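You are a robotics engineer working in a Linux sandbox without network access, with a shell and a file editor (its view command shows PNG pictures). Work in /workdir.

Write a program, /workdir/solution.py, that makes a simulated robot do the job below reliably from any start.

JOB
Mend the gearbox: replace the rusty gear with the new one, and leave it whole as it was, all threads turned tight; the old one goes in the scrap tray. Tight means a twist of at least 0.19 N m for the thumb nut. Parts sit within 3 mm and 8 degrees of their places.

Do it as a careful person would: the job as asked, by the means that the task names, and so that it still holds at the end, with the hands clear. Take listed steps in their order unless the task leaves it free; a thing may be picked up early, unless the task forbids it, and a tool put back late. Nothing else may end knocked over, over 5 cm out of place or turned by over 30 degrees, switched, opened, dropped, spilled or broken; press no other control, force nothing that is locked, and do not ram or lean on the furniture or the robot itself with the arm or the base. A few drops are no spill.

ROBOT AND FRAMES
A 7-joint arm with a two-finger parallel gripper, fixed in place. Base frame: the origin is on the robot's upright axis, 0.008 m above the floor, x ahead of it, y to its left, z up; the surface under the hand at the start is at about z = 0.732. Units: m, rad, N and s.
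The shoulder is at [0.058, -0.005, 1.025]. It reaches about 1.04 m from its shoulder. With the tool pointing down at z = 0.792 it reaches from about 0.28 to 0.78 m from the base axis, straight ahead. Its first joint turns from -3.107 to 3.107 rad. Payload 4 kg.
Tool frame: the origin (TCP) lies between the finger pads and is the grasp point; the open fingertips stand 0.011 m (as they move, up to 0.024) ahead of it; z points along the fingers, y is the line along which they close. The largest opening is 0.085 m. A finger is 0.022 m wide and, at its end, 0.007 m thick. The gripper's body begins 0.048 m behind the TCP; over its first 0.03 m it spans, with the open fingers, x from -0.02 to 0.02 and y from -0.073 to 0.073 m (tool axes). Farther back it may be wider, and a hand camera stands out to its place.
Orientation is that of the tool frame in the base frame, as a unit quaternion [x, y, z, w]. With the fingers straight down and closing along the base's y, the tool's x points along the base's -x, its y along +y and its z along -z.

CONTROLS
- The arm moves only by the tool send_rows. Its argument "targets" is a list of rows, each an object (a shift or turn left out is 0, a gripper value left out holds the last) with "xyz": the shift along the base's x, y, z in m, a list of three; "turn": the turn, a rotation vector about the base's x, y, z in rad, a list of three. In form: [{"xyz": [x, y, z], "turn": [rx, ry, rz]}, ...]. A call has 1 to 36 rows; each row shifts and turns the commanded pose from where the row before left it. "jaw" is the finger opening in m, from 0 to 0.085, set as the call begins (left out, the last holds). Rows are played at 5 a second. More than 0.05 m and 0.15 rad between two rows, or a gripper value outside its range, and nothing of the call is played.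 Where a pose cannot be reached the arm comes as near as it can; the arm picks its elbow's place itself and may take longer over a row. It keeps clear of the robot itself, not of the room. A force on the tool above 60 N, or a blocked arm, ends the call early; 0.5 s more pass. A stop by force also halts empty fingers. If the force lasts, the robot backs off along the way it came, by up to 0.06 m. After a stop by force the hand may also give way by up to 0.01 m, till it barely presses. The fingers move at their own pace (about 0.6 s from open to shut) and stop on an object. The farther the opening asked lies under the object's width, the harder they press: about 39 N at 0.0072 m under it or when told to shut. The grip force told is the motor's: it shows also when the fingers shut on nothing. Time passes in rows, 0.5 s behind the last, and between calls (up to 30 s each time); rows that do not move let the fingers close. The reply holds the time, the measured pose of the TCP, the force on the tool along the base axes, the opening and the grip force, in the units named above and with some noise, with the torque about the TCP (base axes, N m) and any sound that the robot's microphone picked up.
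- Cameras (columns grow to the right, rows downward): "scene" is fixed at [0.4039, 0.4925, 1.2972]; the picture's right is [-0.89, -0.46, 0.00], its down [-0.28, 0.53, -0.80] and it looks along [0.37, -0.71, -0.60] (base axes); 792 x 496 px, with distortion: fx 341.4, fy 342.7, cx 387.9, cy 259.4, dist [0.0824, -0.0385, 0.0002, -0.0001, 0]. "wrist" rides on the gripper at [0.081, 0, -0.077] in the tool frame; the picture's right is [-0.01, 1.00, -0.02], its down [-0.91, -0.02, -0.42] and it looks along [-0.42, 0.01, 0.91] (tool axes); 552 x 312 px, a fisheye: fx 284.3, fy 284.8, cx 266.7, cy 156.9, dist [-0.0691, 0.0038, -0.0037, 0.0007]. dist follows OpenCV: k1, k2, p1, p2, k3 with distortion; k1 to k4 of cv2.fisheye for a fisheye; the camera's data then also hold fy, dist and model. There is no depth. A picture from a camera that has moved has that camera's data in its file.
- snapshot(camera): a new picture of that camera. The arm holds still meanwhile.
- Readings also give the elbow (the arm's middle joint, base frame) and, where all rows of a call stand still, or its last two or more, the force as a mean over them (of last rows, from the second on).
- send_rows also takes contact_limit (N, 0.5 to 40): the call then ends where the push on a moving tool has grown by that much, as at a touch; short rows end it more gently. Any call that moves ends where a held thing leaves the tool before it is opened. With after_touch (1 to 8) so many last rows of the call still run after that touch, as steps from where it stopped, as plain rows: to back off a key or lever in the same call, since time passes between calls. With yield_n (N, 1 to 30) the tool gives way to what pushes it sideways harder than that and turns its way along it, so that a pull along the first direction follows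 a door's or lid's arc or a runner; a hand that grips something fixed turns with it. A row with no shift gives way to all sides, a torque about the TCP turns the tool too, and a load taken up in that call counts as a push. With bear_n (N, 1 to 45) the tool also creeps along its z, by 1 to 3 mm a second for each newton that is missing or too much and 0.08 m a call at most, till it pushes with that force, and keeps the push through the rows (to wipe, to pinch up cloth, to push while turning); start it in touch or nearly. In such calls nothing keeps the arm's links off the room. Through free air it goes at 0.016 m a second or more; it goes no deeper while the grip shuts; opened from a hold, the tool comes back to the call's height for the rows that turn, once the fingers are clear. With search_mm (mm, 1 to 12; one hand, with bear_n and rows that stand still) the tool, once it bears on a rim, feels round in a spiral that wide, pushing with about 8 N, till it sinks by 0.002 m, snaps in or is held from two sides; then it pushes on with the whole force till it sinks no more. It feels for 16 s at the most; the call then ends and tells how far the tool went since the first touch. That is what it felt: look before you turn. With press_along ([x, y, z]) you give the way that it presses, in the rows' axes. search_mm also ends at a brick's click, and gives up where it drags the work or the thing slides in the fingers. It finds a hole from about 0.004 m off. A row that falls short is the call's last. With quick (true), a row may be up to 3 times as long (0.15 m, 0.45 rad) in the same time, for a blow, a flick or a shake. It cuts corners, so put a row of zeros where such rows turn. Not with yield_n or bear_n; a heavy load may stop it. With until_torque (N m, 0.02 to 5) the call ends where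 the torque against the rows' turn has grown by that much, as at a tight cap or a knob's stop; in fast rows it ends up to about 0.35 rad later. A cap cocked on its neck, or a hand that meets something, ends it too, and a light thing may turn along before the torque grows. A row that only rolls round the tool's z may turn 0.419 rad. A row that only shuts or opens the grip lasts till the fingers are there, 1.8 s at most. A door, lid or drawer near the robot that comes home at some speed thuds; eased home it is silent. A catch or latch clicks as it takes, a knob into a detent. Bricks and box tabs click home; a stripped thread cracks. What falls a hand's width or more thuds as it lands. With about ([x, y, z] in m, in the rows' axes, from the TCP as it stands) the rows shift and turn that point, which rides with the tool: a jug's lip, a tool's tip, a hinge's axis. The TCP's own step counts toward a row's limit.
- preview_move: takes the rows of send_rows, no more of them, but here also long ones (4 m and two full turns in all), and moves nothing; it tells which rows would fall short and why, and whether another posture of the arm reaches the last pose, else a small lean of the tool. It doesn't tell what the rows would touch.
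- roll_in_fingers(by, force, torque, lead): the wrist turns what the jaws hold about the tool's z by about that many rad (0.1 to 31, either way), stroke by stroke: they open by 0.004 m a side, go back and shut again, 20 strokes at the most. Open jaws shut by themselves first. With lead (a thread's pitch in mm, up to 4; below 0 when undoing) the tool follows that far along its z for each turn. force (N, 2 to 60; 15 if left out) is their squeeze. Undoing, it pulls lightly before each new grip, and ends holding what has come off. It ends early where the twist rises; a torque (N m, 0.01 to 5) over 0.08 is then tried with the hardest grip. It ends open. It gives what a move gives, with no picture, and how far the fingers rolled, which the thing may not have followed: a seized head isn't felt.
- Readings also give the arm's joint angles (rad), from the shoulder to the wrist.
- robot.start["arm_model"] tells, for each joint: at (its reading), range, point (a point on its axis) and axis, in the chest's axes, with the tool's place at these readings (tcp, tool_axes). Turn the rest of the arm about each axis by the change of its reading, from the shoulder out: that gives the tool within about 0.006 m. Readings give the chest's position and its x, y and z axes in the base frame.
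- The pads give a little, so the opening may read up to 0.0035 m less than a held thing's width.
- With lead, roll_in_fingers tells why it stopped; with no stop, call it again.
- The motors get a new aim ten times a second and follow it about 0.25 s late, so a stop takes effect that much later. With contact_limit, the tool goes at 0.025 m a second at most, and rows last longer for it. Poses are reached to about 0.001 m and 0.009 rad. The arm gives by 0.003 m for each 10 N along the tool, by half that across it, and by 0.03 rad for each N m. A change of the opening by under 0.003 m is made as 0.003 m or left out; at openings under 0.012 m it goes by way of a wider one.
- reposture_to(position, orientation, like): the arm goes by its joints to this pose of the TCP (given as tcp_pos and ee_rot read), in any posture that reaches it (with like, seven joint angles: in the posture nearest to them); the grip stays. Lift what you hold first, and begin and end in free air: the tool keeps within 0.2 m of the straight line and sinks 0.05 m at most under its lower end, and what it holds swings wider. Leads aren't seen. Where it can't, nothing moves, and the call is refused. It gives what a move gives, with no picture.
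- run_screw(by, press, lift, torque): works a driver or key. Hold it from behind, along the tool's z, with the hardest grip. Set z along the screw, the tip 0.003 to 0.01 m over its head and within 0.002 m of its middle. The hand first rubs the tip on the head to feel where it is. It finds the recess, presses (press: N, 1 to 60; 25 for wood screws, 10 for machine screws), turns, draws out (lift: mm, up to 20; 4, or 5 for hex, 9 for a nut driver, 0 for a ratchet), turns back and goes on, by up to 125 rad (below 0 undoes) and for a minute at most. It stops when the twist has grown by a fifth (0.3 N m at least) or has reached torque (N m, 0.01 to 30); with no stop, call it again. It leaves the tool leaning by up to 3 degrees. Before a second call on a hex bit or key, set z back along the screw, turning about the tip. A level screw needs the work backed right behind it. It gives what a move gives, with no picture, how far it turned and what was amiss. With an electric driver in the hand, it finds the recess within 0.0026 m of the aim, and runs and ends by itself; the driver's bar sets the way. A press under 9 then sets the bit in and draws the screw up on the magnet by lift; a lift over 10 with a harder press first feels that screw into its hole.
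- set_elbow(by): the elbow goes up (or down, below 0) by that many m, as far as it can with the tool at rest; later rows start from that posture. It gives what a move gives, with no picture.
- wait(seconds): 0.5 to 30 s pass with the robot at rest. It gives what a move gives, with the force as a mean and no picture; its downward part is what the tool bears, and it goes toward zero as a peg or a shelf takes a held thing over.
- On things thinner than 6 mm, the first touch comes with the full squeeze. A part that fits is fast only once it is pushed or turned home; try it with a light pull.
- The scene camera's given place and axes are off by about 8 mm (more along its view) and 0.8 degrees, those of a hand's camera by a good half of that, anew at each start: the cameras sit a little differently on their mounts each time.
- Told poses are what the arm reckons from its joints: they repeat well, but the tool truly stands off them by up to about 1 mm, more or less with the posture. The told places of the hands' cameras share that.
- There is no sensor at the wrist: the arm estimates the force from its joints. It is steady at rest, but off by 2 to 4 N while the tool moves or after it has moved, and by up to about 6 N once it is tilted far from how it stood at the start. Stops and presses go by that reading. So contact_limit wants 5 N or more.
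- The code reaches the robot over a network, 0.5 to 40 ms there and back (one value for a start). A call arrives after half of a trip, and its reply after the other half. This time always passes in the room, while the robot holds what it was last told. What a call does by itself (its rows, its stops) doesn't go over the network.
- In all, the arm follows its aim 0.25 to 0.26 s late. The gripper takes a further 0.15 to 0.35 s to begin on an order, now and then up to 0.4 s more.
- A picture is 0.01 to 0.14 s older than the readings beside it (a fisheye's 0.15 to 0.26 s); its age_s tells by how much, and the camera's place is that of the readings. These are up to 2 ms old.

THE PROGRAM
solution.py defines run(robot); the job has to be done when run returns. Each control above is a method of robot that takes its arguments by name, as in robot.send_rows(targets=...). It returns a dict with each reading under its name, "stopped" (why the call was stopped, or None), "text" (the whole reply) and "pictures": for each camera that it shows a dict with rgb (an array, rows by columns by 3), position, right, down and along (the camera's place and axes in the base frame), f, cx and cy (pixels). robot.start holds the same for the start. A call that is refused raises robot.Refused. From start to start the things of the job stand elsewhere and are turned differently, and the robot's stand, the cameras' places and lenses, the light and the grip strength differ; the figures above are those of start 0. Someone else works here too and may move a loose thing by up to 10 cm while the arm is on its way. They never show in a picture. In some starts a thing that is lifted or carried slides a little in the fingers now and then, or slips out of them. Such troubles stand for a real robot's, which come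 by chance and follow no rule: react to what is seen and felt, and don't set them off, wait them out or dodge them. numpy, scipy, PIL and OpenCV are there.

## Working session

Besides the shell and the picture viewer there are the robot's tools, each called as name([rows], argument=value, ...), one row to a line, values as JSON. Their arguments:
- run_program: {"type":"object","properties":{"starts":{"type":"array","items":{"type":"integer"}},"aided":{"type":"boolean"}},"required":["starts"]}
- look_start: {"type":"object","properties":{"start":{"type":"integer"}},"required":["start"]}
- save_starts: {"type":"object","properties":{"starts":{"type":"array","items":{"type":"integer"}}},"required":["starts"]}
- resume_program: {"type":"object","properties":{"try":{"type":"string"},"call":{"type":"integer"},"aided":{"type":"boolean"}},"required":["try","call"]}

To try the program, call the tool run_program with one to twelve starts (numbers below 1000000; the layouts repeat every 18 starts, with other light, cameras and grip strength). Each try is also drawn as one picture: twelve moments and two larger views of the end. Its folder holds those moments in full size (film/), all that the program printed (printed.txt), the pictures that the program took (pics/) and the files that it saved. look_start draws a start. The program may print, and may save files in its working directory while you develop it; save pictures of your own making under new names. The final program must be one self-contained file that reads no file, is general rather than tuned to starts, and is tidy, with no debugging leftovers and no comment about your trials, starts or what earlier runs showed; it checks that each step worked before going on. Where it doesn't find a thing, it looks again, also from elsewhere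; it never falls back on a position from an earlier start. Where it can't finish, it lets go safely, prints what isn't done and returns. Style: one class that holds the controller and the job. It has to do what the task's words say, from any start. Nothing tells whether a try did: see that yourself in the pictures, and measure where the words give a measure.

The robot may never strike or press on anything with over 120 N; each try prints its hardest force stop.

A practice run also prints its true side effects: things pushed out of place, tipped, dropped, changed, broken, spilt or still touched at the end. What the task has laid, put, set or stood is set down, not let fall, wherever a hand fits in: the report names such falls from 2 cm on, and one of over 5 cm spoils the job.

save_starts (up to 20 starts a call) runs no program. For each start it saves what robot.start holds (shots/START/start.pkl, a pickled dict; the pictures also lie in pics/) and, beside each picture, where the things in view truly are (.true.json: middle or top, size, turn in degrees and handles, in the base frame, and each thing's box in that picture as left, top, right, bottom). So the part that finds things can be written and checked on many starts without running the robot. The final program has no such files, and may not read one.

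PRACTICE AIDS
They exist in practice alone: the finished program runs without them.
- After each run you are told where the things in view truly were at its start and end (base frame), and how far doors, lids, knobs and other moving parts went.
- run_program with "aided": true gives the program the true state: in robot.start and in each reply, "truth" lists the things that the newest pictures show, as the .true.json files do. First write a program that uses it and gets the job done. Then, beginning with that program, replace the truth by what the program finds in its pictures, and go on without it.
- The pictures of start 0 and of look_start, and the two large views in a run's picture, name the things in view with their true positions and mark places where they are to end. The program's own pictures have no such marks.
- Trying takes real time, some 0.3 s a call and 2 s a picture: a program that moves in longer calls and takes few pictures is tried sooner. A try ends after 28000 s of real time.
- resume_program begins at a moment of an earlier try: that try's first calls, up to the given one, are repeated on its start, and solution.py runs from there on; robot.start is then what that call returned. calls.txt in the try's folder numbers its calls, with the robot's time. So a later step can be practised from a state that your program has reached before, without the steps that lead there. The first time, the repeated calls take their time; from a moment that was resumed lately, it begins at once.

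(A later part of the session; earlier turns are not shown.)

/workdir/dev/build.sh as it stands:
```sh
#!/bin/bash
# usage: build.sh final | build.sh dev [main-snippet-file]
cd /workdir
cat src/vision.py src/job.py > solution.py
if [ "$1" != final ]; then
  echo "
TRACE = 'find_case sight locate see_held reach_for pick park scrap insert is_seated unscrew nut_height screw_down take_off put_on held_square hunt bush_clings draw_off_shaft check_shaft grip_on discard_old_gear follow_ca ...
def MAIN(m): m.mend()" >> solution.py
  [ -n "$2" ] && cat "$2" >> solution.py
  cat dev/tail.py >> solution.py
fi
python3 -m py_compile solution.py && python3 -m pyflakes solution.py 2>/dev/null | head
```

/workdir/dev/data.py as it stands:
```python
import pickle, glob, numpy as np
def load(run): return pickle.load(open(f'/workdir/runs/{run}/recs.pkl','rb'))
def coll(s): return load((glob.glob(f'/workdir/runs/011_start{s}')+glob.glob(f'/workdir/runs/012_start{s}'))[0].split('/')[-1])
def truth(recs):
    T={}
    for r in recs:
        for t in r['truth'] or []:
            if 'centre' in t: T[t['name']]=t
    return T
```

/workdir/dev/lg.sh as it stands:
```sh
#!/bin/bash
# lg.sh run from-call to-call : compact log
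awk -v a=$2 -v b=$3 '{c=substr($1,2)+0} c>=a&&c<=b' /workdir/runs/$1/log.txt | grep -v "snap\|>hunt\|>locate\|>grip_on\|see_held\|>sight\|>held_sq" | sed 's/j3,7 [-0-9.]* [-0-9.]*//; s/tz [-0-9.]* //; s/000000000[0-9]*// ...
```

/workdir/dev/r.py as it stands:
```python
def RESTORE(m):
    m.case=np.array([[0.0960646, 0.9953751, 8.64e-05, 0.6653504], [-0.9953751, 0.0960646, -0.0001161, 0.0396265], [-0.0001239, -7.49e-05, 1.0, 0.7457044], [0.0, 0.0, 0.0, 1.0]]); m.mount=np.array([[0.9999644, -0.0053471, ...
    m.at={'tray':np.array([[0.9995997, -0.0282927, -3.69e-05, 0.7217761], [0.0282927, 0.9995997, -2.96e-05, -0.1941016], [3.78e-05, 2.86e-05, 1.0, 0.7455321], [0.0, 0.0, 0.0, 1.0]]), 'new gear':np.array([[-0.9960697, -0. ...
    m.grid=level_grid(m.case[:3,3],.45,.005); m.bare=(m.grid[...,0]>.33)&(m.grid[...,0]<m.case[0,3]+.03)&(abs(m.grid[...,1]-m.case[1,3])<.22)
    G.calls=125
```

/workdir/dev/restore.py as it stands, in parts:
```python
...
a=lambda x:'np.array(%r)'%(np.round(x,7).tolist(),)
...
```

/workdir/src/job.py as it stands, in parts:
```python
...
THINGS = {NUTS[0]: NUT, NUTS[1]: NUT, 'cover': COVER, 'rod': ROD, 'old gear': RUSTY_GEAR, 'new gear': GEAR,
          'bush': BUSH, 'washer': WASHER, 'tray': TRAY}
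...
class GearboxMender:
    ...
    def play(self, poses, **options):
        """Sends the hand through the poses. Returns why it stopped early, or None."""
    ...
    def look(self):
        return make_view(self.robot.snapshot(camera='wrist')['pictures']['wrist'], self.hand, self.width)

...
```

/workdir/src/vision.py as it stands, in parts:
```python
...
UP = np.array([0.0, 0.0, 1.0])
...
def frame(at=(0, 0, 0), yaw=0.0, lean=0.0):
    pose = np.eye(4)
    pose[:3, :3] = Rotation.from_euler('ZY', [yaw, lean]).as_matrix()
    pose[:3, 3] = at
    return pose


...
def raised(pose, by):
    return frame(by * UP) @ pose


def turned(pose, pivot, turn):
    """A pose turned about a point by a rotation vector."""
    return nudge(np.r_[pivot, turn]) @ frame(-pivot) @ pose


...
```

```bash
cd /workdir; grep -n "draw_off_shaft" runs/031_start39/log.txt; grep -A1 "fit RUSTY" runs/031_start39/log.txt | head -0; dev/lg.sh 031_start39 122 142 170; for s in 29 30 31 32 34 35 36 37 38 39; do echo $s $(grep -c ">bush_clings" runs/031_start$s/log.txt) $(grep -A12 ">is_seated \['bush'\] old" runs/031_start$s/log.txt | grep "<is_seated" | awk '{print $4}'); done; cat dev/k2.py
```

```text
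228:[123 377]   >draw_off_shaft [] old gear
632:[204 569] !draw_off_shaft RuntimeError('the bush sticks in the rusty gear')
122 send 10 {'cl': 6} p [697.6,130.1,789.1] e [-0.1,-0.1,-0.1] f [0.0,-0.1,0.0] w 0.0384 
123 send 1 {'jaw': 0.0} p [697.6,130.0,788.9] e [-0.1,-0.2,-0.3] f [0.1,-0.2,-0.1] w 0.03 
123 >draw_off_shaft [] old gear
123 >lift [] old gear
124 send 6 {'cl': 9} p [697.5,130.2,801.4] e [-0.2,0.0,0.9] f [-1.2,1.1,-3.8] w 0.03 
124 <lift True
124 >bush_clings [] old gear
125 fit RUSTY 1 q 0.74 d [-1.2,-0.7,1.2,-1.1,2.9,-1.3] at [694.8,132.6,766.5]
125 in hand [-0.3,-0.2,0.1,0.0,0.2,-1.2]
125 [([0.694,0.135,0.779],0)]
125 <bush_clings True
126 wait 0 {'seconds': 4} p [697.4,130.1,800.8] e [-0.3,-0.1,0.3] f [-0.9,1.1,-3.7] w 0.03 
126 >bush_clings [] old gear
127 fit RUSTY 1 q 0.65 d [-0.9,-0.9,1.2,-2.3,2.7,-0.4] at [694.5,132.2,765.7]
127 in hand [-0.3,-0.1,-0.1,0.0,0.2,-1.3]
127 [([0.694,0.135,0.778],1)]
127 <bush_clings True
128 wait 0 {'seconds': 4} p [697.4,130.0,800.8] e [-0.3,-0.2,0.3] f [-1.0,1.1,-3.8] w 0.03 
128 >bush_clings [] old gear
129 fit RUSTY 1 q 0.68 d [-1.3,-1.1,1.4,-1.9,0.9,0.8] at [695.3,130.7,764.2]
129 in hand [-0.2,-0.0,-0.3,0.0,0.3,-1.0]
129 [([0.694,0.135,0.778],2)]
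129 <bush_clings True
130 wait 0 {'seconds': 4} p [697.4,130.0,800.8] e [-0.3,-0.2,0.3] f [-1.2,1.1,-3.6] w 0.03 
130 >bush_clings [] old gear
131 fit RUSTY 1 q 0.56 d [0.4,-0.6,-0.3,-1.3,2.7,-0.1] at [697.0,129.5,762.4]
131 in hand [-0.1,-0.0,-0.4,0.0,0.3,-0.8]
131 [([0.694,0.135,0.778],1)]
131 <bush_clings True
132 wait 0 {'seconds': 4} p [697.4,130.0,800.8] e [-0.3,-0.2,0.3] f [-1.1,1.2,-3.7] w 0.03 
132 >bush_clings [] old gear
133 fit RUSTY 1 q 0.81 d [-1.7,0.1,0.6,0.2,5.5,-0.1] at [695.1,133.2,764.6]
133 in hand [-0.0,-0.0,-0.5,0.0,0.3,-0.3]
133 [([0.694,0.135,0.778],1)]
133 <bush_clings True
134 wait 0 {'seconds': 4} p [697.4,130.0,800.8] e [-0.3,-0.2,0.3] f [-1.1,1.0,-3.6] w 0.03 
134 >bush_clings [] old gear
135 fit RUSTY 1 q 0.57 d [0.5,-0.7,-0.6,-1.3,2.5,0.1] at [697.1,129.1,761.9]
135 in hand [0.1,-0.1,-0.6,0.0,0.3,-0.3]
135 [([0.694,0.135,0.778],1)]
135 <bush_clings True
136 wait 0 {'seconds': 4} p [697.4,130.0,800.8] e [-0.3,-0.2,0.3] f [-1.0,1.0,-3.7] w 0.03 
136 >bush_clings [] old gear
137 fit RUSTY 1 q 0.84 d [-1.5,-0.1,0.4,-0.0,5.1,0.6] at [695.1,132.7,764.2]
137 in hand [0.1,-0.1,-0.7,0.0,0.3,0.1]
137 [([0.694,0.135,0.778],1)]
137 <bush_clings True
138 wait 0 {'seconds': 4} p [697.4,130.0,800.8] e [-0.3,-0.2,0.3] f [-1.1,1.0,-3.7] w 0.03 
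138 >bush_clings [] old gear
139 fit RUSTY 1 q 0.69 d [-1.6,0.0,0.4,0.4,6.8,0.3] at [696.4,131.2,762.3]
139 in hand [0.1,-0.1,-0.7,0.0,0.3,0.2]
139 [([0.694,0.135,0.778],1)]
139 <bush_clings True
140 wait 0 {'seconds': 4} p [697.4,130.0,800.8] e [-0.3,-0.2,0.3] f [-1.2,1.0,-3.6] w 0.03 
140 >bush_clings [] old gear
141 fit RUSTY 1 q 0.74 d [-1.8,-0.0,0.8,0.6,7.0,1.0] at [696.2,131.3,762.5]
141 in hand [0.2,-0.2,-0.8,0.0,0.3,0.6]
141 [([0.694,0.135,0.778],1)]
141 <bush_clings True
142 wait 0 {'seconds': 4} p [697.4,130.0,800.8] e [-0.3,-0.2,0.3] f [-1.1,1.1,-3.6] w 0.03 
142 >bush_clings [] old gear
29 0
30 1 True
31 4 True
32 3 True
34 2 True
35 3 True
36 1 True
37 6 True
38 5 True
39 40
from vt import *
ims=[]
for a in sys.argv[2:]:
    run,*idx=a.split(':'); R=load(run)
    for i in idx:
        r=R[int(i)]; im=cv2.resize(np.asarray(r['pic']['rgb']).astype(np.uint8)[130:310,170:370],None,fx=2,fy=2,interpolation=cv2.INTER_CUBIC)
        cv2.putText(im,f"{run[-7:]} {i} {r['tag']}",(4,14),0,0.5,(0,255,255)); ims.append(im)
        print(run,i,r['t'],[(t['name'][-6:],round((t['foot_top_z'][0]-r['case'][2,3])*1e3)) for t in r['truth'] or [] if 'centre' in t and t['name'] in('gear bush','thrust washer','rusty gear')])
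sheet(ims,int(sys.argv[1]))
```

```bash
cd /workdir; grep -n "snap" runs/031_start39/log.txt | sed -n '28,36p;68,80p'; cd dev; python3 k2.py 4 031_start39:31:32:33:40:50:60:70:71; dev/lg.sh 2>/dev/null; cd ..; dev/lg.sh 031_start39 198 212 150; ls runs | grep -E "start(3|21|39)$"
```

```text
243:[127 383]   snap 27
253:[129 388]   snap 28
263:[131 393]   snap 29
273:[133 398]   snap 30
283:[135 402]   snap 31
293:[137 407]   snap 32
303:[139 412]   snap 33
313:[141 417]   snap 34
323:[143 421]   snap 35
031_start39 31 402.4 [('r bush', 31), ('y gear', 31)]
031_start39 32 407.1 [('r bush', 31), ('y gear', 31)]
031_start39 33 411.9 [('r bush', 30), ('y gear', 31)]
031_start39 40 445.2 [('r bush', 30), ('y gear', 31)]
031_start39 50 492.9 [('r bush', 30), ('y gear', 31)]
031_start39 60 540.6 [('r bush', 30), ('y gear', 31)]
198 wait 0 {'seconds': 4} p [697.4,130.0,800.8] e [-0.3,-0.2,0.3] f [-1.3,1.0,-3.5] w 0.03 
198 >bush_clings [] old gear
199 fit RUSTY 1 q 0.64 d [-1.4,-0.6,2.3,-1.7,3.1,-1.6] at [694.5,132.8,766.7]
199 in hand [0.8,-0.1,-1.4,-0.3,-0.4,0.5]
199 [([0.694,0.135,0.777],1)]
199 <bush_clings True
200 wait 0 {'seconds': 4} p [697.4,130.0,800.8] e [-0.3,-0.2,0.3] f [-1.3,1.0,-3.5] w 0.03 
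200 >bush_clings [] old gear
201 fit RUSTY 1 q 0.67 d [-1.4,-0.1,2.4,-0.4,3.0,-1.1] at [694.9,133.0,766.8]
201 in hand [0.9,-0.1,-1.4,-0.3,-0.3,0.4]
201 [([0.694,0.135,0.777],1)]
201 <bush_clings True
202 wait 0 {'seconds': 4} p [697.4,130.0,800.8] e [-0.3,-0.2,0.3] f [-1.3,1.0,-3.4] w 0.03 
202 >bush_clings [] old gear
203 fit RUSTY 1 q 0.72 d [-1.7,-0.1,0.7,0.2,4.9,0.7] at [695.4,132.2,763.6]
203 in hand [0.9,-0.1,-1.4,-0.3,-0.3,0.7]
203 [([0.694,0.135,0.777],1)]
203 <bush_clings True
204 wait 0 {'seconds': 4} p [697.4,130.0,800.8] e [-0.3,-0.2,0.3] f [-1.4,1.0,-3.6] w 0.03 
204 !draw_off_shaft RuntimeError('the bush sticks in the rusty gear')
204 !pick RuntimeError('the bush sticks in the rusty gear')
204 !discard_old_gear RuntimeError('the bush sticks in the rusty gear')
204 >park [] old gear
205 send 16 p [595.1,235.6,794.6] e [-0.1,0.0,0.1] f [-0.9,-0.8,-1.9] w 0.03 
206 fit RUSTY 1 q 0.6 d [-2.0,-0.1,2.3,-0.0,-4.4,-0.1] at [588.9,240.8,756.6]
206 in hand [0.5,-0.4,-1.4,-0.3,-0.3,0.9]
207 send 5 p [595.7,235.8,786.6] e [0.1,0.2,0.1] f [-0.7,-0.2,-1.8] w 0.03 
208 send 12 {'cl': 6} p [596.4,236.0,770.3] e [0.8,0.4,3.8] f [0.0,1.7,-0.3] w 0.03 stopped in row 12: TOUCH
209 send 1 {'jaw': 0.038} p [596.4,236.0,770.3] e [0.8,0.4,0.0] f [-0.1,1.5,-0.4] w 0.0384 
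210 send 6 p [595.8,235.6,800.2] e [0.2,0.0,-0.1] f [0.2,2.2,-0.5] w 0.0384 
211 send 1 {'jaw': 0.044399999999999995} p [595.7,235.6,800.1] e [0.0,0.0,-0.2] f [0.3,2.2,-0.5] w 0.0444 
212 send 10 p [582.5,229.7,956.7] e [-0.0,-0.1,-0.3] f [0.4,1.1,-1.2] w 0.0444 
011_start3
015_start3
016_start3
020_start3
026_start3
027_start21
031_start39Traceback (most recent call last):
  File "/workdir/dev/k2.py", line 6, in <module>
    r=R[int(i)]; im=cv2.resize(np.asarray(r['pic']['rgb']).astype(np.uint8)[130:310,170:370],None,fx=2,fy=2,interpolation=cv2.INTER_CUBIC)
      ~^^^^^^^^
IndexError: list index out of range
```

View /workdir/pics/a.png

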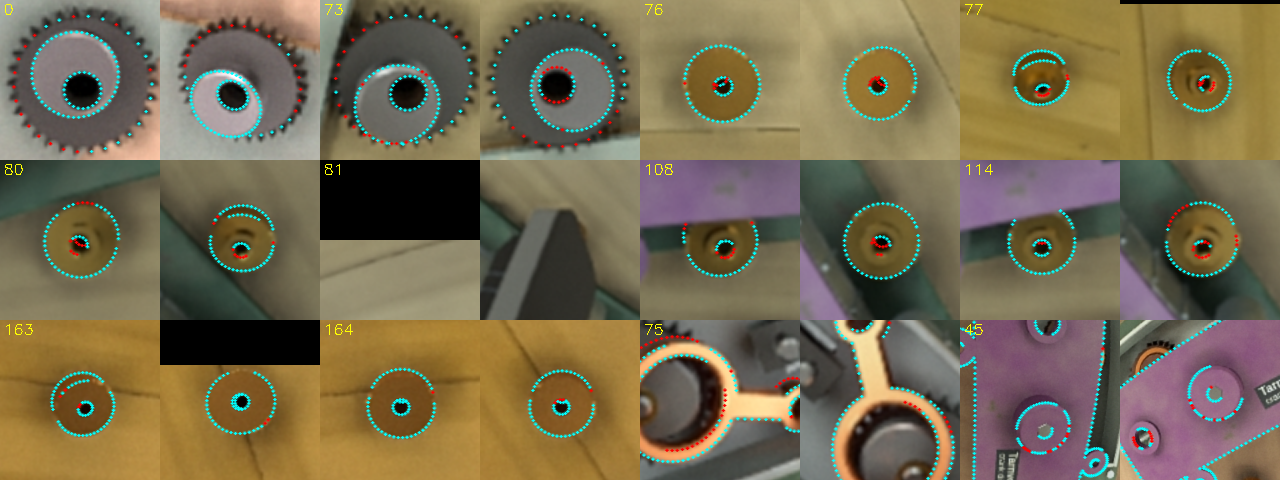

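```bash
cd /workdir/dev; python3 k2.py 4 031_start39:25:26:27:30:40:50:65:66; cat m2.py; cat restore.py; for r in 020_start3 026_start3 027_start21; do echo $r; grep -B1 "<bush_clings" ../runs/$r/log.txt | grep "\[(" | head -12 | tr '\n' ' '; echo; done
```

```text
031_start39 25 371.7 [('r bush', 20), ('y gear', 20)]
031_start39 26 378.7 [('r bush', 32), ('y gear', 32)]
031_start39 27 383.4 [('r bush', 31), ('y gear', 31)]
031_start39 30 397.6 [('r bush', 31), ('y gear', 31)]
031_start39 40 445.2 [('r bush', 30), ('y gear', 31)]
031_start39 50 492.9 [('r bush', 30), ('y gear', 31)]
031_start39 65 564.6 [('r bush', 29), ('y gear', 31)]
031_start39 66 573.1 [('washer', 17), ('r bush', 22), ('y gear', 25)]
def BZ():
    G.m.look(); d = {t['name']: (round((t['foot_top_z'][0] - G.m.table) * 1e3 - 19), t['tilt']) for t in G.truth}
    return d.get('gear bush', (-9,)), d.get('rusty gear')
def TR(tag=''):
    b, g = BZ(); print(tag, *b, '/', g[0], end='; '); return b[0]
def MAIN(m):
    RESTORE(m); rng = np.random.default_rng(2)
    base = raised(m.aim, -0.028); top = raised(base, 0.024); m.move(top, step=0.004)
    mouth = placed(m.case, np.array([-20, 0, 19 + 26]) * MM)
    def rock(amp, axis, n=18): return [turned(top, mouth, np.eye(3)[axis] * amp * (1 - k / n) * math.sin(k * math.pi / 3)) for k in range(1, n + 1)]
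    for k in range(14):
        b = TR(f'\n{k} up')
        if b >= 2:
            if b > 12: top = raised(m.aim, (10 - b) * MM); m.play(way(m.aim, top, 0.002), contact_limit=8); top = m.aim; TR('low')
            for a in (0.06, 0.06, 0.1, 0.1, 0.15, 0.15):
                m.play(rock(a, 0) + rock(a, 1))
                if TR(f'r{a}') < 2: break
            else: return
        for j in range(25):
            if m.hand[2, 3] < base[2, 3] + 0.015: break
            off = frame((*(rng.normal(size=2) * 0.5 * MM * (j > 0)), 0)) @ base
            m.play(way(m.aim, raised(off, 0.023), 0.004, False)); m.play(way(m.aim, raised(off, 0.0125), 0.002, False), contact_limit=6)
        base = off
        off = frame((*(rng.normal(size=2) * 0.8 * MM), 0)) @ base; top = raised(off, 0.024)
        m.play([raised(off, 0.013)] * 2); m.play(way(m.aim, top, 0.004))
"""usage: restore.py run call -> prints a snippet that restores the program's state at that call"""
import sys,pickle,numpy as np
R=pickle.load(open(f'/workdir/runs/{sys.argv[1]}/recs.pkl','rb')); call=int(sys.argv[2])
r=[r for r in R if r['call']>call][0]
a=lambda x:'np.array(%r)'%(np.round(x,7).tolist(),)
print('def RESTORE(m):')
print('    m.case=%s; m.mount=%s; m.table=m.case[2,3]; m.fitted=%r'%(a(r['case']),a(r['mount']),r['fitted']))
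print('    m.at={%s}'%', '.join('%r:%s'%(k,a(v)) for k,v in r['at'].items()))
print('    m.grid=level_grid(m.case[:3,3],.45,.005); m.bare=(m.grid[...,0]>.33)&(m.grid[...,0]<m.case[0,3]+.03)&(abs(m.grid[...,1]-m.case[1,3])<.22)')
print('    G.calls=%d'%call)
020_start3

026_start3
[122 379]     [([0.695, 0.136, 0.767], 0)] 
027_start21
[132 416]     [([0.694, 0.136, 0.779], 0)] 
```

View /workdir/pics/a.png

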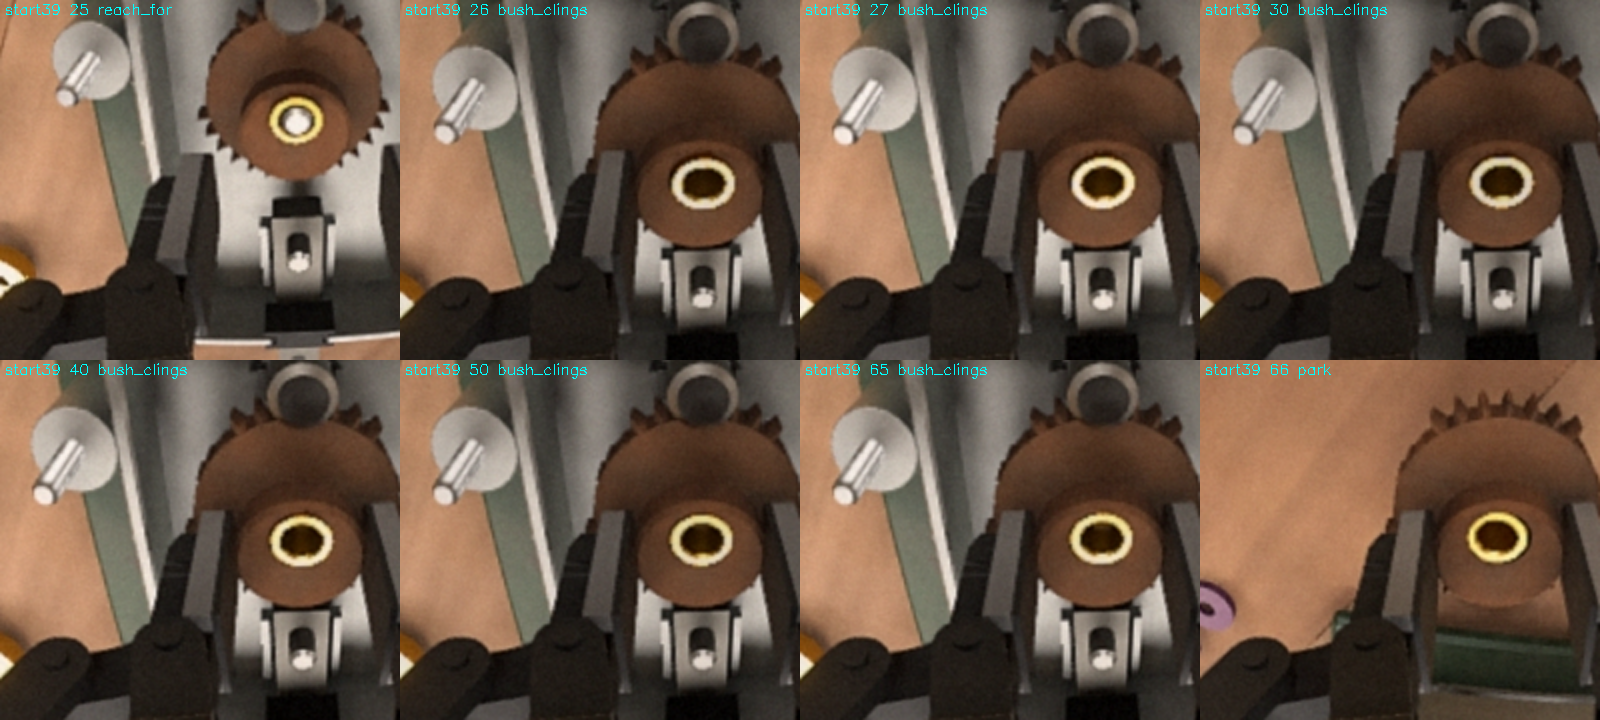

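```bash
cd /workdir/dev; cat > tq.py <<'E'
from vt import *
import glob,os
for run in sys.argv[1:]:
    R=load(run); print(run)
    n=0
    for i,r in enumerate(R):
        if r['tag']=='bush_clings' or (i+1<len(R) and R[i+1]['tag']=='bush_clings'):
            n+=1
            if n>7: continue
            print('  ',r['t'],[(t['name'][-5:],round((t['foot_top_z'][0]-r['case'][2,3])*1e3,1),t.get('yaw'),t.get('tilt')) for t in r['truth'] or [] if 'centre' in t and t['name'] in('gear bush','thrust washer','rusty gear')])
print([t for t in R[25]['truth']])
E
python3 tq.py 031_start31 031_start37 031_start38 031_start36 031_start39
```

```text
031_start31
   391.0 [(' bush', np.float64(18.9), -132.0, 0), (' gear', np.float64(18.9), -132.0, 0)]
   397.8 [(' bush', np.float64(29.9), -132.0, 0), (' gear', np.float64(29.9), -132.0, 0)]
   402.5 [(' bush', np.float64(28.9), -132.0, 0), (' gear', np.float64(28.9), -132.0, 0)]
   407.2 [(' bush', np.float64(28.9), -132.0, 0), (' gear', np.float64(28.9), -132.0, 0)]
   412.0 [(' bush', np.float64(18.9), -133.0, 0), (' gear', np.float64(29.9), -132.0, 0)]
031_start37
   392.9 [(' bush', np.float64(19.5), -150.0, 0), (' gear', np.float64(19.5), -150.0, 0)]
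   399.8 [(' bush', np.float64(31.5), -151.0, 0), (' gear', np.float64(31.5), -151.0, 0)]
   404.6 [(' bush', np.float64(31.5), -151.0, 0), (' gear', np.float64(31.5), -151.0, 0)]
   409.3 [(' bush', np.float64(31.5), -151.0, 0), (' gear', np.float64(31.5), -151.0, 0)]
   414.0 [(' bush', np.float64(31.5), -151.0, 0), (' gear', np.float64(31.5), -151.0, 0)]
   418.7 [(' bush', np.float64(19.5), -150.0, 0), (' gear', np.float64(31.5), -151.0, 0)]
   423.4 [(' bush', np.float64(19.5), -150.0, 0), (' gear', np.float64(31.5), -151.0, 0)]
031_start38
   628.8 [(' bush', np.float64(20.0), -61.0, 0), (' gear', np.float64(20.0), -61.0, 0)]
   635.6 [(' bush', np.float64(30.0), -61.0, 0), (' gear', np.float64(30.0), -61.0, 0)]
   640.3 [(' bush', np.float64(30.0), -61.0, 0), (' gear', np.float64(30.0), -61.0, 0)]
   645.1 [(' bush', np.float64(30.0), -61.0, 0), (' gear', np.float64(30.0), -61.0, 0)]
   649.9 [(' bush', np.float64(29.0), -61.0, 2), (' gear', np.float64(30.0), -61.0, 0)]
   654.6 [(' bush', np.float64(20.0), -61.0, 0), (' gear', np.float64(30.0), -61.0, 0)]
031_start36
   417.1 [(' bush', np.float64(19.0), -94.0, 0), (' gear', np.float64(19.0), -94.0, 0)]
   424.1 [(' bush', np.float64(19.0), -94.0, 0), (' gear', np.float64(31.0), -94.0, 0)]
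031_start39
   371.7 [(' bush', np.float64(20.0), -54.0, 0), (' gear', np.float64(20.0), -55.0, 0)]
   378.7 [(' bush', np.float64(32.0), -56.0, 0), (' gear', np.float64(32.0), -55.0, 0)]
   383.4 [(' bush', np.float64(31.0), -55.0, 1), (' gear', np.float64(31.0), -55.0, 0)]
   388.1 [(' bush', np.float64(31.0), -55.0, 2), (' gear', np.float64(31.0), -55.0, 0)]
   392.9 [(' bush', np.float64(31.0), -55.0, 1), (' gear', np.float64(31.0), -55.0, 0)]
   397.6 [(' bush', np.float64(31.0), -55.0, 1), (' gear', np.float64(31.0), -55.0, 0)]
   402.4 [(' bush', np.float64(31.0), -55.0, 1), (' gear', np.float64(31.0), -55.0, 0)]
[{'name': 'gear case', 'centre': [0.706, 0.119, 0.768], 'size': [0.2, 0.13, 0.061], 'yaw': -55.0, 'tilt': 0, 'foot_top_z': [0.738, 0.799]}, {'name': 'gear bush', 'centre': [0.694, 0.135, 0.767], 'size': [0.013, 0.013, 0.02], 'yaw': -54.0, 'tilt': 0, 'foot_top_z': [0.757, 0.777]}, {'name': 'gear', 'centre': [0.665, 0.309, 0.756], 'size': [0.055, 0.056, 0.018], 'yaw': 149.0, 'tilt': 0, 'foot_top_z': [0.747, 0.765]}, {'name': 'drive pinion', 'centre': [0.673, 0.165, 0.777], 'size': [0.024, 0.024, 0.041], 'yaw': -55.0, 'tilt': 0, 'foot_top_z': [0.757, 0.798]}, {'name': 'drive slider', 'centre': [0.744, 0.066, 0.765], 'size': [0.086, 0.016, 0.022], 'yaw': -54.0, 'tilt': 0, 'foot_top_z': [0.754, 0.776]}, {'name': 'connecting rod', 'centre': [0.562, -0.046, 0.742], 'size': [0.074, 0.04, 0.008], 'yaw': -69.0, 'tilt': 0, 'foot_top_z': [0.738, 0.746]}, {'name': 'slider wiper', 'centre': [0.745, 0.065, 0.772], 'size': [0.01, 0.024, 0.014], 'yaw': -54.0, 'tilt': 0, 'foot_top_z': [0.765, 0.779]}, {'name': 'gear case cover', 'centre': [0.497, 0.123, 0.747], 'size': [0.148, 0.122, 0.019], 'yaw': -49.0, 'tilt': 0, 'foot_top_z': [0.738, 0.757]}, {'name': 'thumb nut', 'centre':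 [0.601, 0.05, 0.745], 'size': [0.026, 0.026, 0.015], 'yaw': 56.0, 'tilt': 0, 'foot_top_z': [0.738, 0.753]}, {'name': 'thumb nut', 'centre': [0.646, -0.011, 0.745], 'size': [0.026, 0.026, 0.015], 'yaw': 149.0, 'tilt': 0, 'foot_top_z': [0.738, 0.753]}, {'name': 'rusty gear', 'centre': [0.694, 0.135, 0.766], 'size': [0.055, 0.055, 0.018], 'yaw': -55.0, 'tilt': 0, 'foot_top_z': [0.757, 0.775]}, {'name': 'scrap tray', 'top': [0.757, -0.103, 0.742], 'size': [0.1, 0.1], 'yaw': -71.0}, {'name': 'gearbox leaflet', 'centre': [0.93, 0.162, 0.87], 'size': [0.42, 0.193, 0.265], 'yaw': -88.0, 'tilt': 0, 'foot_top_z': [0.738, 1.003]}, {'name': 'scrap tray', 'centre': [0.757, -0.103, 0.75], 'size': [0.11, 0.11, 0.025], 'yaw': -71.0, 'tilt': 0, 'foot_top_z': [0.738, 0.763]}, {'name': 'gear board', 'centre': [0.655, 0.419, 0.746], 'size': [0.22, 0.18, 0.017], 'yaw': -80.0, 'tilt': 0, 'foot_top_z': [0.738, 0.755]}]
```

```bash
cd /workdir; cat >> dev/restore.py <<'E'
if r['held'] and len(sys.argv)>3: print('    m.held=%r; m.in_hand=%s; m.grip=THINGS[m.held].pinches[0]'%(r['held'],a(r['in_hand'])))
E
cat > dev/bz.py <<'E'
def BZ():
    G.m.look(); d = {t['name']: (round((t['foot_top_z'][0] - G.m.table) * 1e3 - 19), t['tilt'], int(t['yaw'])) for t in G.truth}
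    return d.get('gear bush', (-9,)), d.get('rusty gear', (-9,))
def TR(tag=''):
    b, g = BZ(); print(tag, *b, '/', *g, end='; '); return b[0]
E
cat > dev/m2.py <<'E'
def MAIN(m):
    RESTORE(m); top = m.aim; bore = (m.hand @ m.in_hand)[:3, 3]
    TR('start')
    def tw(a): return [turned(top, bore, a * math.sin(k * math.pi / 6) * UP) for k in range(1, 25)]
    def sway(a): return [frame((a * (1 - k / 36) * math.cos(k * math.pi / 4), a * (1 - k / 36) * math.sin(k * math.pi / 4), 0)) @ top for k in range(1, 37)]
    def rock(a): return [turned(top, bore + 0.004 * UP, a * (1 - k / 18) * math.sin(k * math.pi / 3) * ax) for ax in np.eye(3)[:2] for k in range(1, 19)]
    def bob(a): return [raised(top, a * ((k // 2) % 2)) for k in range(1, 18)] + [top]
    for name, poses in (('sway1', sway(0.001)), ('tw.1', tw(0.1)), ('tw.25', tw(0.25)), ('bob', bob(0.004)), ('rock.03', rock(0.03)), ('rock.06', rock(0.06)), ('sway2', sway(0.002)), ('rock.1', rock(0.1))):
        m.play(poses); print(m.reading['contact_force'], end=' ')
        if TR(name) < 2: break
        print()
E
python3 dev/restore.py 031_start39 130 h > dev/r.py; cat dev/r.py dev/bz.py dev/m2.py > dev/s.py; dev/build.sh dev dev/s.py
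```

```text
(no output)
```

resume_program(try="031_start39", call=130, aided=true)

```text
start 39: the program ran to its end; ended at 401 s after 3 calls; force stops 0; side effects: gb gear old is still touched; picture: runs/032_start39/film.png
truly, at the start (base frame, m): gear case middle [0.706, 0.119, 0.768], turned -54.0 degrees; gear middle [0.665, 0.309, 0.756], turned 149.0 degrees; drive pinion middle [0.673, 0.165, 0.777], turned -54.0 degrees; drive slider middle [0.744, 0.066, 0.765], turned -54.0 degrees; slider wiper middle [0.745, 0.065, 0.772], turned -54.0 degrees; gear case cover middle [0.703, 0.123, 0.789], turned -54.0 degrees; thumb nut middle [0.642, 0.123, 0.791], turned -54.0 degrees; thumb nut middle [0.77, 0.116, 0.791], turned -54.0 degrees; scrap tray top [0.757, -0.103, 0.742], turned -71.0 degrees
truly, at the end (base frame, m): gear case middle [0.706, 0.119, 0.768], turned -55.0 degrees; gear bush middle [0.695, 0.135, 0.767], turned -57.0 degrees; gear middle [0.665, 0.309, 0.756], turned 149.0 degrees; drive pinion middle [0.673, 0.165, 0.777], turned -55.0 degrees; drive slider middle [0.744, 0.066, 0.765], turned -54.0 degrees; connecting rod middle [0.562, -0.046, 0.742], turned -69.0 degrees; slider wiper middle [0.745, 0.065, 0.772], turned -54.0 degrees; gear case cover middle [0.497, 0.123, 0.747], turned -49.0 degrees; thumb nut middle [0.601, 0.05, 0.745], turned 56.0 degrees; thumb nut middle [0.646, -0.011, 0.745], turned 149.0 degrees; rusty gear middle [0.695, 0.135, 0.777], turned -55.0 degrees; scrap tray top [0.757, -0.103, 0.742], turned -71.0 degrees; gearbox leaflet middle [0.93, 0.162, 0.87], turned -88.0 degrees; scrap tray middle [0.757, -0.103, 0.75], turned -71.0 degrees; gear board middle [0.655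, 0.419, 0.746], turned -80.0 degrees
start 12 1 -55 / 12 0 -55; [-0.8, -0.5, -3.6] sway1 1 0 -57 / 12 0 -55; sim 400.7 real 17 calls 133
```

```bash
cd /workdir; tail -12 runs/031_start40/calls.txt | cut -c1-200; ls -la runs/031_start40/pics | tail -5; tail -3 runs/031_start40/log.txt | cut -c1-200; ls -la --time-style=full-iso runs/031_start40 runs/031_start38 | head -30; free -m; grep HUNT runs/031_start*/log.txt | grep cover
```

```text
119 349.3 s send_rows
120 351.0 s send_rows
121 356.1 s send_rows
122 356.1 s snapshot
123 360.2 s send_rows
124 360.3 s snapshot
125 363.1 s send_rows
126 363.1 s snapshot
127 367.2 s send_rows
128 367.3 s snapshot
129 374.2 s send_rows
130 374.2 s snapshot
-rw-r--r-- 1 agent agent 279832 Jan  1  1970 156_wrist.png
-rw-r--r-- 1 agent agent    278 Jan  1  1970 158_wrist.json
-rw-r--r-- 1 agent agent 266818 Jan  1  1970 158_wrist.png
-rw-r--r-- 1 agent agent    277 Jan  1  1970 161_wrist.json
-rw-r--r-- 1 agent agent 264697 Jan  1  1970 161_wrist.png
[108 329]    send 12 {'contact_limit': 6} p [385.8, 181.6, 768.4] aimerr [0.2, -0.0, 6.7] f [0.4, 0.0, 2.4] tz 0.15 w 0.0256 j3,7 -0.236 -0.328 stopped in row 9: TOUCH
[109 330]    send 1 {'jaw': 0.036000000000000004} p [385.8, 181.6, 768.4] aimerr [0.2, -0.0, 0.0] f [0.2, 0.2, 2.4] tz 0.14 w 0.0367 j3,7 -0.236 -0.328 
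[110 332]    send 6 {} p [386.5, 182.0, 798.7] aimerr [0.9, 0.4, 0.3] f [-1.2, -0.5, 1.8] tz -0.18 w 0.0367 j3,7 -0.284 -0.295 
runs/031_start38:
total 79588
drwxr-xr-x   4 agent agent     4096 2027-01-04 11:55:12.947730514 +0000 .
drwxr-xr-x 104 agent agent     4096 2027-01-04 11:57:33.891737252 +0000 ..
-rw-r--r--   1 agent agent    12099 1970-01-01 00:00:00.000000000 +0000 calls.txt
drwxr-xr-x   2 agent agent     4096 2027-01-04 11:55:12.899730511 +0000 film
-rw-r--r--   1 agent agent  1748079 1970-01-01 00:00:00.000000000 +0000 film.png
-rw-r--r--   1 agent agent   118215 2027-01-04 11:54:39.513408454 +0000 log.txt
drwxr-xr-x   2 agent agent    12288 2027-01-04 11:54:37.436991190 +0000 pics
-rw-r--r--   1 agent agent      172 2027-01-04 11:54:39.555728917 +0000 printed.txt
-rw-r--r--   1 agent agent 79505178 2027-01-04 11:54:39.555728917 +0000 recs.pkl
-rw-r--r--   1 agent agent    79900 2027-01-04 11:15:47.405598048 +0000 solution.py

runs/031_start40:
total 1840
drwxr-xr-x   4 agent agent    4096 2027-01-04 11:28:54.843655070 +0000 .
drwxr-xr-x 104 agent agent    4096 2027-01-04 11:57:33.891737252 +0000 ..
-rw-r--r--   1 agent agent    2682 1970-01-01 00:00:00.000000000 +0000 calls.txt
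drwxr-xr-x   2 agent agent    4096 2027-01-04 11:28:54.831655070 +0000 film
-rw-r--r--   1 agent agent 1753728 1970-01-01 00:00:00.000000000 +0000 film.png
-rw-r--r--   1 agent agent   17157 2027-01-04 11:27:42.178438201 +0000 log.txt
drwxr-xr-x   2 agent agent    4096 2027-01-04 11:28:31.959885571 +0000 pics
-rw-r--r--   1 agent agent      79 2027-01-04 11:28:05.411652707 +0000 printed.txt
-rw-r--r--   1 agent agent   79900 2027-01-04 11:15:45.273675831 +0000 solution.py
               total        used        free      shared  buff/cache   available
Mem:            3987         349        3666          13         189        3637
Swap:              0           0           0
runs/031_start30/log.txt:[167 501]    HUNT cover 0.94 [525.8, 204.5, 752.6] tilt 17 [([0.522, 0.202, 0.757], 17)]
runs/031_start31/log.txt:[242 606]    HUNT cover 0.93 [496.3, 39.0, 775.0] tilt 18 [([0.493, 0.036, 0.778], 18)]
runs/031_start31/log.txt:[248 629]    HUNT cover 0.96 [496.4, 38.6, 774.6] tilt 19 [([0.493, 0.036, 0.778], 18)]
runs/031_start37/log.txt:[111 334]    HUNT cover 0.93 [543.8, 19.3, 771.6] tilt 19 [([0.54, 0.017, 0.775], 19)]
```

```bash
cd /workdir; for s in 29 33 30; do echo == $s; grep -E "HUNT|DROP|PLAN|<reach_for|!" runs/031_start$s/log.txt | cut -c1-150 | tail -22; done
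```

```text
== 29
[53 174] DROP ('first nut', 'take_off')
[55 177] !park InterruptedError('the first nut slipped out of the fingers')
[55 177] !take_off InterruptedError('the first nut slipped out of the fingers')
[66 204]    HUNT first nut 0.81 [594.1, 99.4, 746.4] tilt 180 [([0.594, 0.099, 0.746], 180), ([0.718, 0.056, 0.792], 0)]
[66 204]    PLAN first nut 36 roll -0.63 tilt 0.36 pinch [-6.0, -0.0, -21.5]
[79 240]    HUNT first nut 0.81 [594.4, 99.7, 746.2] tilt 180 [([0.594, 0.099, 0.746], 180), ([0.718, 0.056, 0.792], 0)]
[79 240]    PLAN first nut 36 roll -0.63 tilt 0.36 pinch [-6.0, -0.0, -21.5]
[92 276]    HUNT first nut 0.76 [594.3, 99.8, 746.3] tilt 180 [([0.594, 0.099, 0.746], 180), ([0.718, 0.056, 0.792], 0)]
[92 276]    PLAN first nut 36 roll -0.63 tilt 0.36 pinch [-6.0, 0.0, -21.5]
[105 313]    HUNT first nut 0.8 [594.1, 99.7, 746.5] tilt 180 [([0.594, 0.099, 0.746], 180), ([0.718, 0.056, 0.792], 0)]
[105 313]    PLAN first nut 36 roll -0.63 tilt 0.36 pinch [-6.0, -0.0, -21.5]
[118 349]    HUNT first nut 0.81 [594.4, 99.6, 746.5] tilt 180 [([0.594, 0.099, 0.746], 180), ([0.718, 0.056, 0.792], 0)]
[118 349]    PLAN first nut 36 roll -0.63 tilt 0.36 pinch [-6.0, 0.0, -21.5]
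[131 386]    HUNT first nut 0.78 [594.3, 99.5, 746.3] tilt 180 [([0.594, 0.099, 0.746], 180), ([0.718, 0.056, 0.792], 0)]
[131 386]    PLAN first nut 36 roll -0.63 tilt 0.36 pinch [-6.0, 0.0, -21.5]
[144 422]    HUNT first nut 0.81 [594.4, 99.5, 745.6] tilt 180 [([0.594, 0.099, 0.746], 180), ([0.718, 0.056, 0.792], 0)]
[144 422]    PLAN first nut 36 roll -0.21 tilt 0.36 pinch [-3.0, -0.0, -23.5]
[157 458]    HUNT first nut 0.81 [594.3, 99.5, 746.4] tilt 180 [([0.594, 0.099, 0.746], 180), ([0.718, 0.056, 0.792], 0)]
[157 458]    PLAN first nut 36 roll -0.63 tilt 0.36 pinch [-6.0, 0.0, -21.5]
[170 494]    HUNT first nut 0.8 [594.4, 99.7, 746.1] tilt 180 [([0.594, 0.099, 0.746], 180), ([0.718, 0.056, 0.792], 0)]
[170 494]    PLAN first nut 36 roll -0.63 tilt 0.36 pinch [-6.0, -0.0, -21.5]
== 33
[106 345] DROP ('second nut', 'take_off')
[108 347] !park InterruptedError('the second nut slipped out of the fingers')
[108 347] !take_off InterruptedError('the second nut slipped out of the fingers')
[119 374]    HUNT second nut 0.86 [558.5, 78.9, 742.1] tilt 180 [([0.501, 0.176, 0.743], 0), ([0.555, 0.029, 0.815], 0)]
[125 392]    HUNT second nut 0.89 [558.5, 78.9, 742.5] tilt 180 [([0.501, 0.176, 0.743], 0), ([0.555, 0.029, 0.815], 0)]
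[125 392]    PLAN second nut 36 roll -0.21 tilt 0.36 pinch [-6.0, -0.0, -21.5]
[138 427]    HUNT second nut 0.84 [558.5, 79.0, 742.6] tilt 180 [([0.501, 0.176, 0.743], 0), ([0.555, 0.029, 0.815], 0)]
[138 427]    PLAN second nut 36 roll -0.21 tilt 0.36 pinch [-6.0, 0.0, -21.5]
[151 462]    HUNT second nut 0.86 [558.7, 78.7, 742.7] tilt 180 [([0.501, 0.176, 0.743], 0), ([0.555, 0.029, 0.815], 0)]
[151 462]    PLAN second nut 36 roll -0.21 tilt 0.36 pinch [-6.0, 0.0, -21.5]
[164 498]    HUNT second nut 0.81 [558.3, 78.8, 742.0] tilt 180 [([0.501, 0.176, 0.743], 0), ([0.555, 0.029, 0.815], 0)]
[164 498]    PLAN second nut 36 roll -0.41 tilt 0.42 pinch [-3.0, -0.0, -23.5]
[177 534]    HUNT second nut 0.83 [558.4, 78.8, 742.5] tilt 180 [([0.501, 0.176, 0.743], 0), ([0.555, 0.029, 0.815], 0)]
[177 534]    PLAN second nut 36 roll -0.21 tilt 0.36 pinch [-6.0, -0.0, -21.5]
[190 569]    HUNT second nut 0.84 [558.5, 78.7, 742.6] tilt 180 [([0.501, 0.176, 0.743], 0), ([0.555, 0.029, 0.815], 0)]
[190 569]    PLAN second nut 36 roll -0.21 tilt 0.36 pinch [-6.0, -0.0, -21.5]
[203 605]    HUNT second nut 0.82 [558.5, 79.1, 741.3] tilt 180 [([0.501, 0.176, 0.743], 0), ([0.555, 0.029, 0.815], 0)]
[203 605]    PLAN second nut 36 roll -0.21 tilt 0.36 pinch [-6.0, -0.0, -23.5]
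[216 641]    HUNT second nut 0.86 [558.5, 78.7, 742.1] tilt 180 [([0.501, 0.176, 0.743], 0), ([0.555, 0.029, 0.815], 0)]
[216 641]    PLAN second nut 36 roll -0.41 tilt 0.42 pinch [-3.0, 0.0, -23.5]
[229 677]    HUNT second nut 0.84 [558.3, 78.6, 742.5] tilt 180 [([0.501, 0.176, 0.743], 0), ([0.555, 0.029, 0.815], 0)]
[229 677]    PLAN second nut 36 roll -0.21 tilt 0.36 pinch [-6.0, -0.0, -21.5]
== 30
[206 590] DROP ('old gear', 'discard_old_gear')
[208 593] !scrap InterruptedError('the old gear slipped out of the fingers')
[208 593] !discard_old_gear InterruptedError('the old gear slipped out of the fingers')
[219 616]    HUNT old gear 0.92 [654.9, 81.5, 746.1] tilt 180 [([0.654, 0.082, 0.741], 180)]
[225 639]    HUNT old gear 0.94 [656.2, 83.3, 746.5] tilt 180 [([0.654, 0.082, 0.741], 180)]
[225 639]    PLAN old gear 38 roll -1.74 tilt 0.36 pinch [-6.0, -0.0, -21.0]
[242 686]    HUNT old gear 0.92 [655.4, 81.6, 745.8] tilt 180 [([0.655, 0.082, 0.741], 180)]
[242 686]    PLAN old gear 38 roll 1.81 tilt 0.36 pinch [-6.0, -0.0, -22.0]
[258 729]    HUNT old gear 0.87 [655.8, 81.7, 745.5] tilt 180 [([0.655, 0.082, 0.741], 180)]
[258 729]    PLAN old gear 38 roll 1.33 tilt 0.36 pinch [-6.0, 0.0, -22.0]
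[274 773]    HUNT old gear 0.91 [656.2, 83.2, 745.9] tilt 180 [([0.655, 0.082, 0.741], 180)]
[274 773]    PLAN old gear 38 roll -2.47 tilt 0.36 pinch [-6.0, 0.0, -22.0]
[291 822]    HUNT old gear 0.87 [656.2, 82.3, 745.9] tilt 180 [([0.655, 0.082, 0.741], 180)]
[291 822]    PLAN old gear 38 roll 1.52 tilt 0.3 pinch [-6.0, -0.0, -22.0]
[307 866]    HUNT old gear 0.92 [655.7, 81.5, 745.7] tilt 180 [([0.655, 0.082, 0.741], 180)]
[307 866]    PLAN old gear 38 roll 1.41 tilt 0.36 pinch [-6.0, 0.0, -22.0]
[323 910]    HUNT old gear 0.92 [655.9, 81.9, 745.1] tilt 180 [([0.655, 0.082, 0.741], 180)]
[323 910]    PLAN old gear 38 roll -1.21 tilt 0.24 pinch [-6.0, -0.0, -22.0]
[339 956]    HUNT old gear 0.92 [654.5, 82.9, 746.0] tilt 180 [([0.655, 0.082, 0.741], 180)]
[339 956]    PLAN old gear 38 roll -1.15 tilt 0.36 pinch [-6.0, -0.0, -22.0]
[355 1001]    HUNT old gear 0.94 [656.8, 82.0, 746.8] tilt 180 [([0.655, 0.083, 0.741], 180)]
[355 1001]    PLAN old gear 38 roll 1.65 tilt 0.36 pinch [-6.0, -0.0, -21.0]
```

```bash
cd /workdir; dev/lg.sh 031_start29 66 72 170;  dev/lg.sh 031_start33 125 131 170; grep -n "snap" runs/031_start29/log.txt | grep "\[6[0-9] "; cat dev/k.py; cat dev/th2.py
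```

```text
66 HUNT first nut 0.81 [594.1,99.4,746.4] tilt 180 [([0.594,0.099,0.746],180),([0.718,0.056,0.792],0)]
66 >reach_for ['first nut'] 
66 PLAN first nut 36 roll -0.63 tilt 0.36 pinch [-6.0,-0.0,-21.5]
67 send 29 {'jaw': 0.036} p [595.6,98.9,795.0] e [-0.3,0.3,0.9] f [-1.9,0.0,0.3] w 0.0355 
68 fit NUT 1 q 0.16 d [0.3,-0.2,-0.0,0.0,0.0,-0.0] at [593.7,99.5,754.3]
68 <pick False
68 <take_off False
69 send 6 p [595.8,98.7,825.0] e [-0.0,0.1,0.8] f [-1.6,-0.2,0.2] w 0.0355 
69 >follow_case [] 
70 send 13 {'jaw': 0.085} p [679.6,107.8,929.3] e [0.2,0.3,0.8] f [-0.3,0.4,1.1] w 0.0851 
72 send 18 {'jaw': 0.085} p [679.2,107.9,929.3] e [-0.2,0.4,0.8] f [-0.7,1.2,1.8] w 0.0851 
125 HUNT second nut 0.89 [558.5,78.9,742.5] tilt 180 [([0.501,0.176,0.743],0),([0.555,0.029,0.815],0)]
125 >reach_for ['second nut'] 
125 PLAN second nut 36 roll -0.21 tilt 0.36 pinch [-6.0,-0.0,-21.5]
126 send 26 {'jaw': 0.036} p [559.4,78.5,790.3] e [-1.1,-0.3,0.1] f [0.3,1.7,0.3] w 0.0357 
127 fit NUT 1 q 0.17 d [0.2,-0.3,-0.0,0.0,0.0,-0.0] at [558.3,78.8,750.6]
127 <pick False
127 <take_off False
128 send 6 p [559.9,78.7,820.9] e [-0.3,-0.0,0.7] f [0.3,1.6,-1.2] w 0.0357 
128 >follow_case [] 
129 send 16 {'jaw': 0.085} p [626.6,31.2,925.5] e [-0.2,0.2,0.5] f [0.9,0.8,-0.3] w 0.0853 
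131 send 18 {'jaw': 0.085} p [626.5,30.6,924.8] e [-0.3,-0.4,-0.2] f [1.2,1.4,-0.4] w 0.0853 
89:[60 189]   snap 15
97:[62 192]   snap 16
100:[64 196]   snap 17
102:[66 204]   snap 18
108:[68 216]   snap 19
from vt import *
ims=[]
for a in sys.argv[1:]:
    run,*idx=a.split(':'); R=load(run)
    for i in idx: ims.append(np.asarray(R[int(i)]['pic']['rgb']).astype(np.uint8))
sheet(ims,3)
"""th2.py k... : re-runs hunts from hunts.pkl"""
import sys,os; os.environ['OMP_NUM_THREADS']=os.environ['OPENBLAS_NUM_THREADS']='1'; sys.path.insert(0,'/workdir')
from vt import *
import solution as S
H=pickle.load(open('/workdir/dev/hunts.pkl','rb'))
exec(os.environ.get('X',''),S.__dict__)
def one(k):
    h=H[k]; name=h['name']; r=h['ref']; part=S.THINGS[name]; pose=r['case']@S.SEATS[name] if name in r['fitted'] else r['at'][name]; v=view(r)
    col=sample(v.rgb,project(v,r['mount'],placed(pose,part.core[visible(part,v,r['mount'],pose,[(OPEN_CASE,r['case'])])]))[None])
    R=h['recs']; r=R[1]; m=S.GearboxMender(Record(start=r)); m.case,m.mount,m.at,m.fitted=r['case'],r['mount'],dict(r['at']),r['fitted']; m.table=m.case[2,3]; m.colours={name:col,'first nut':col}
    it=iter([view(R[1]),view(R[2])]); m.travel=lambda *a,**k:None; m.look=lambda:next(it); S.G.truth=[t for t in R[2]['truth'] if 'centre' in t and 'tilt' in t]
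    t=time.time(); f=m.hunt(name,view(R[0])); c=placed(f.pose,part.hull.mean(0)); T=min(S.TRUE(name),key=lambda t:np.linalg.norm(t[0][:2]-c[:2]),default=([0,0,0],0))
    line=f"{k} {name} q{f.quality:.2f} col{S.coloured(part,f.views,m.mount,f.pose[None])[0]:.2f} err{((c-T[0])*1e3).round().astype(int).tolist()} tilt {math.degrees(tilt_of(f.pose)):.0f}/{T[1]} {time.time()-t:.0f}s"; ims=[]
    for v in f.views[:2]:
        s=1 if part is S.COVER else 2
        im=np.pad(draw(v,m.mount,[(part,f.pose,m.bodies(name))],s),((90,90),(90,90),(0,0))); p=np.clip(project(v,m.mount,c)*s,0,[550*s,310*s]).astype(int)+90
        ims.append(im[p[1]-80:p[1]+80,p[0]-80:p[0]+80].copy())
    cv2.putText(ims[0],str(k),(3,14),0,0.5,(255,255,0))
    return line,ims
if __name__=='__main__':
    import multiprocessing as mp
    res=mp.Pool(2).map(one,list(map(int,sys.argv[1:])),1)
    print('\n'.join(r[0] for r in res)); sheet([i for r in res for i in r[1]],8)
```

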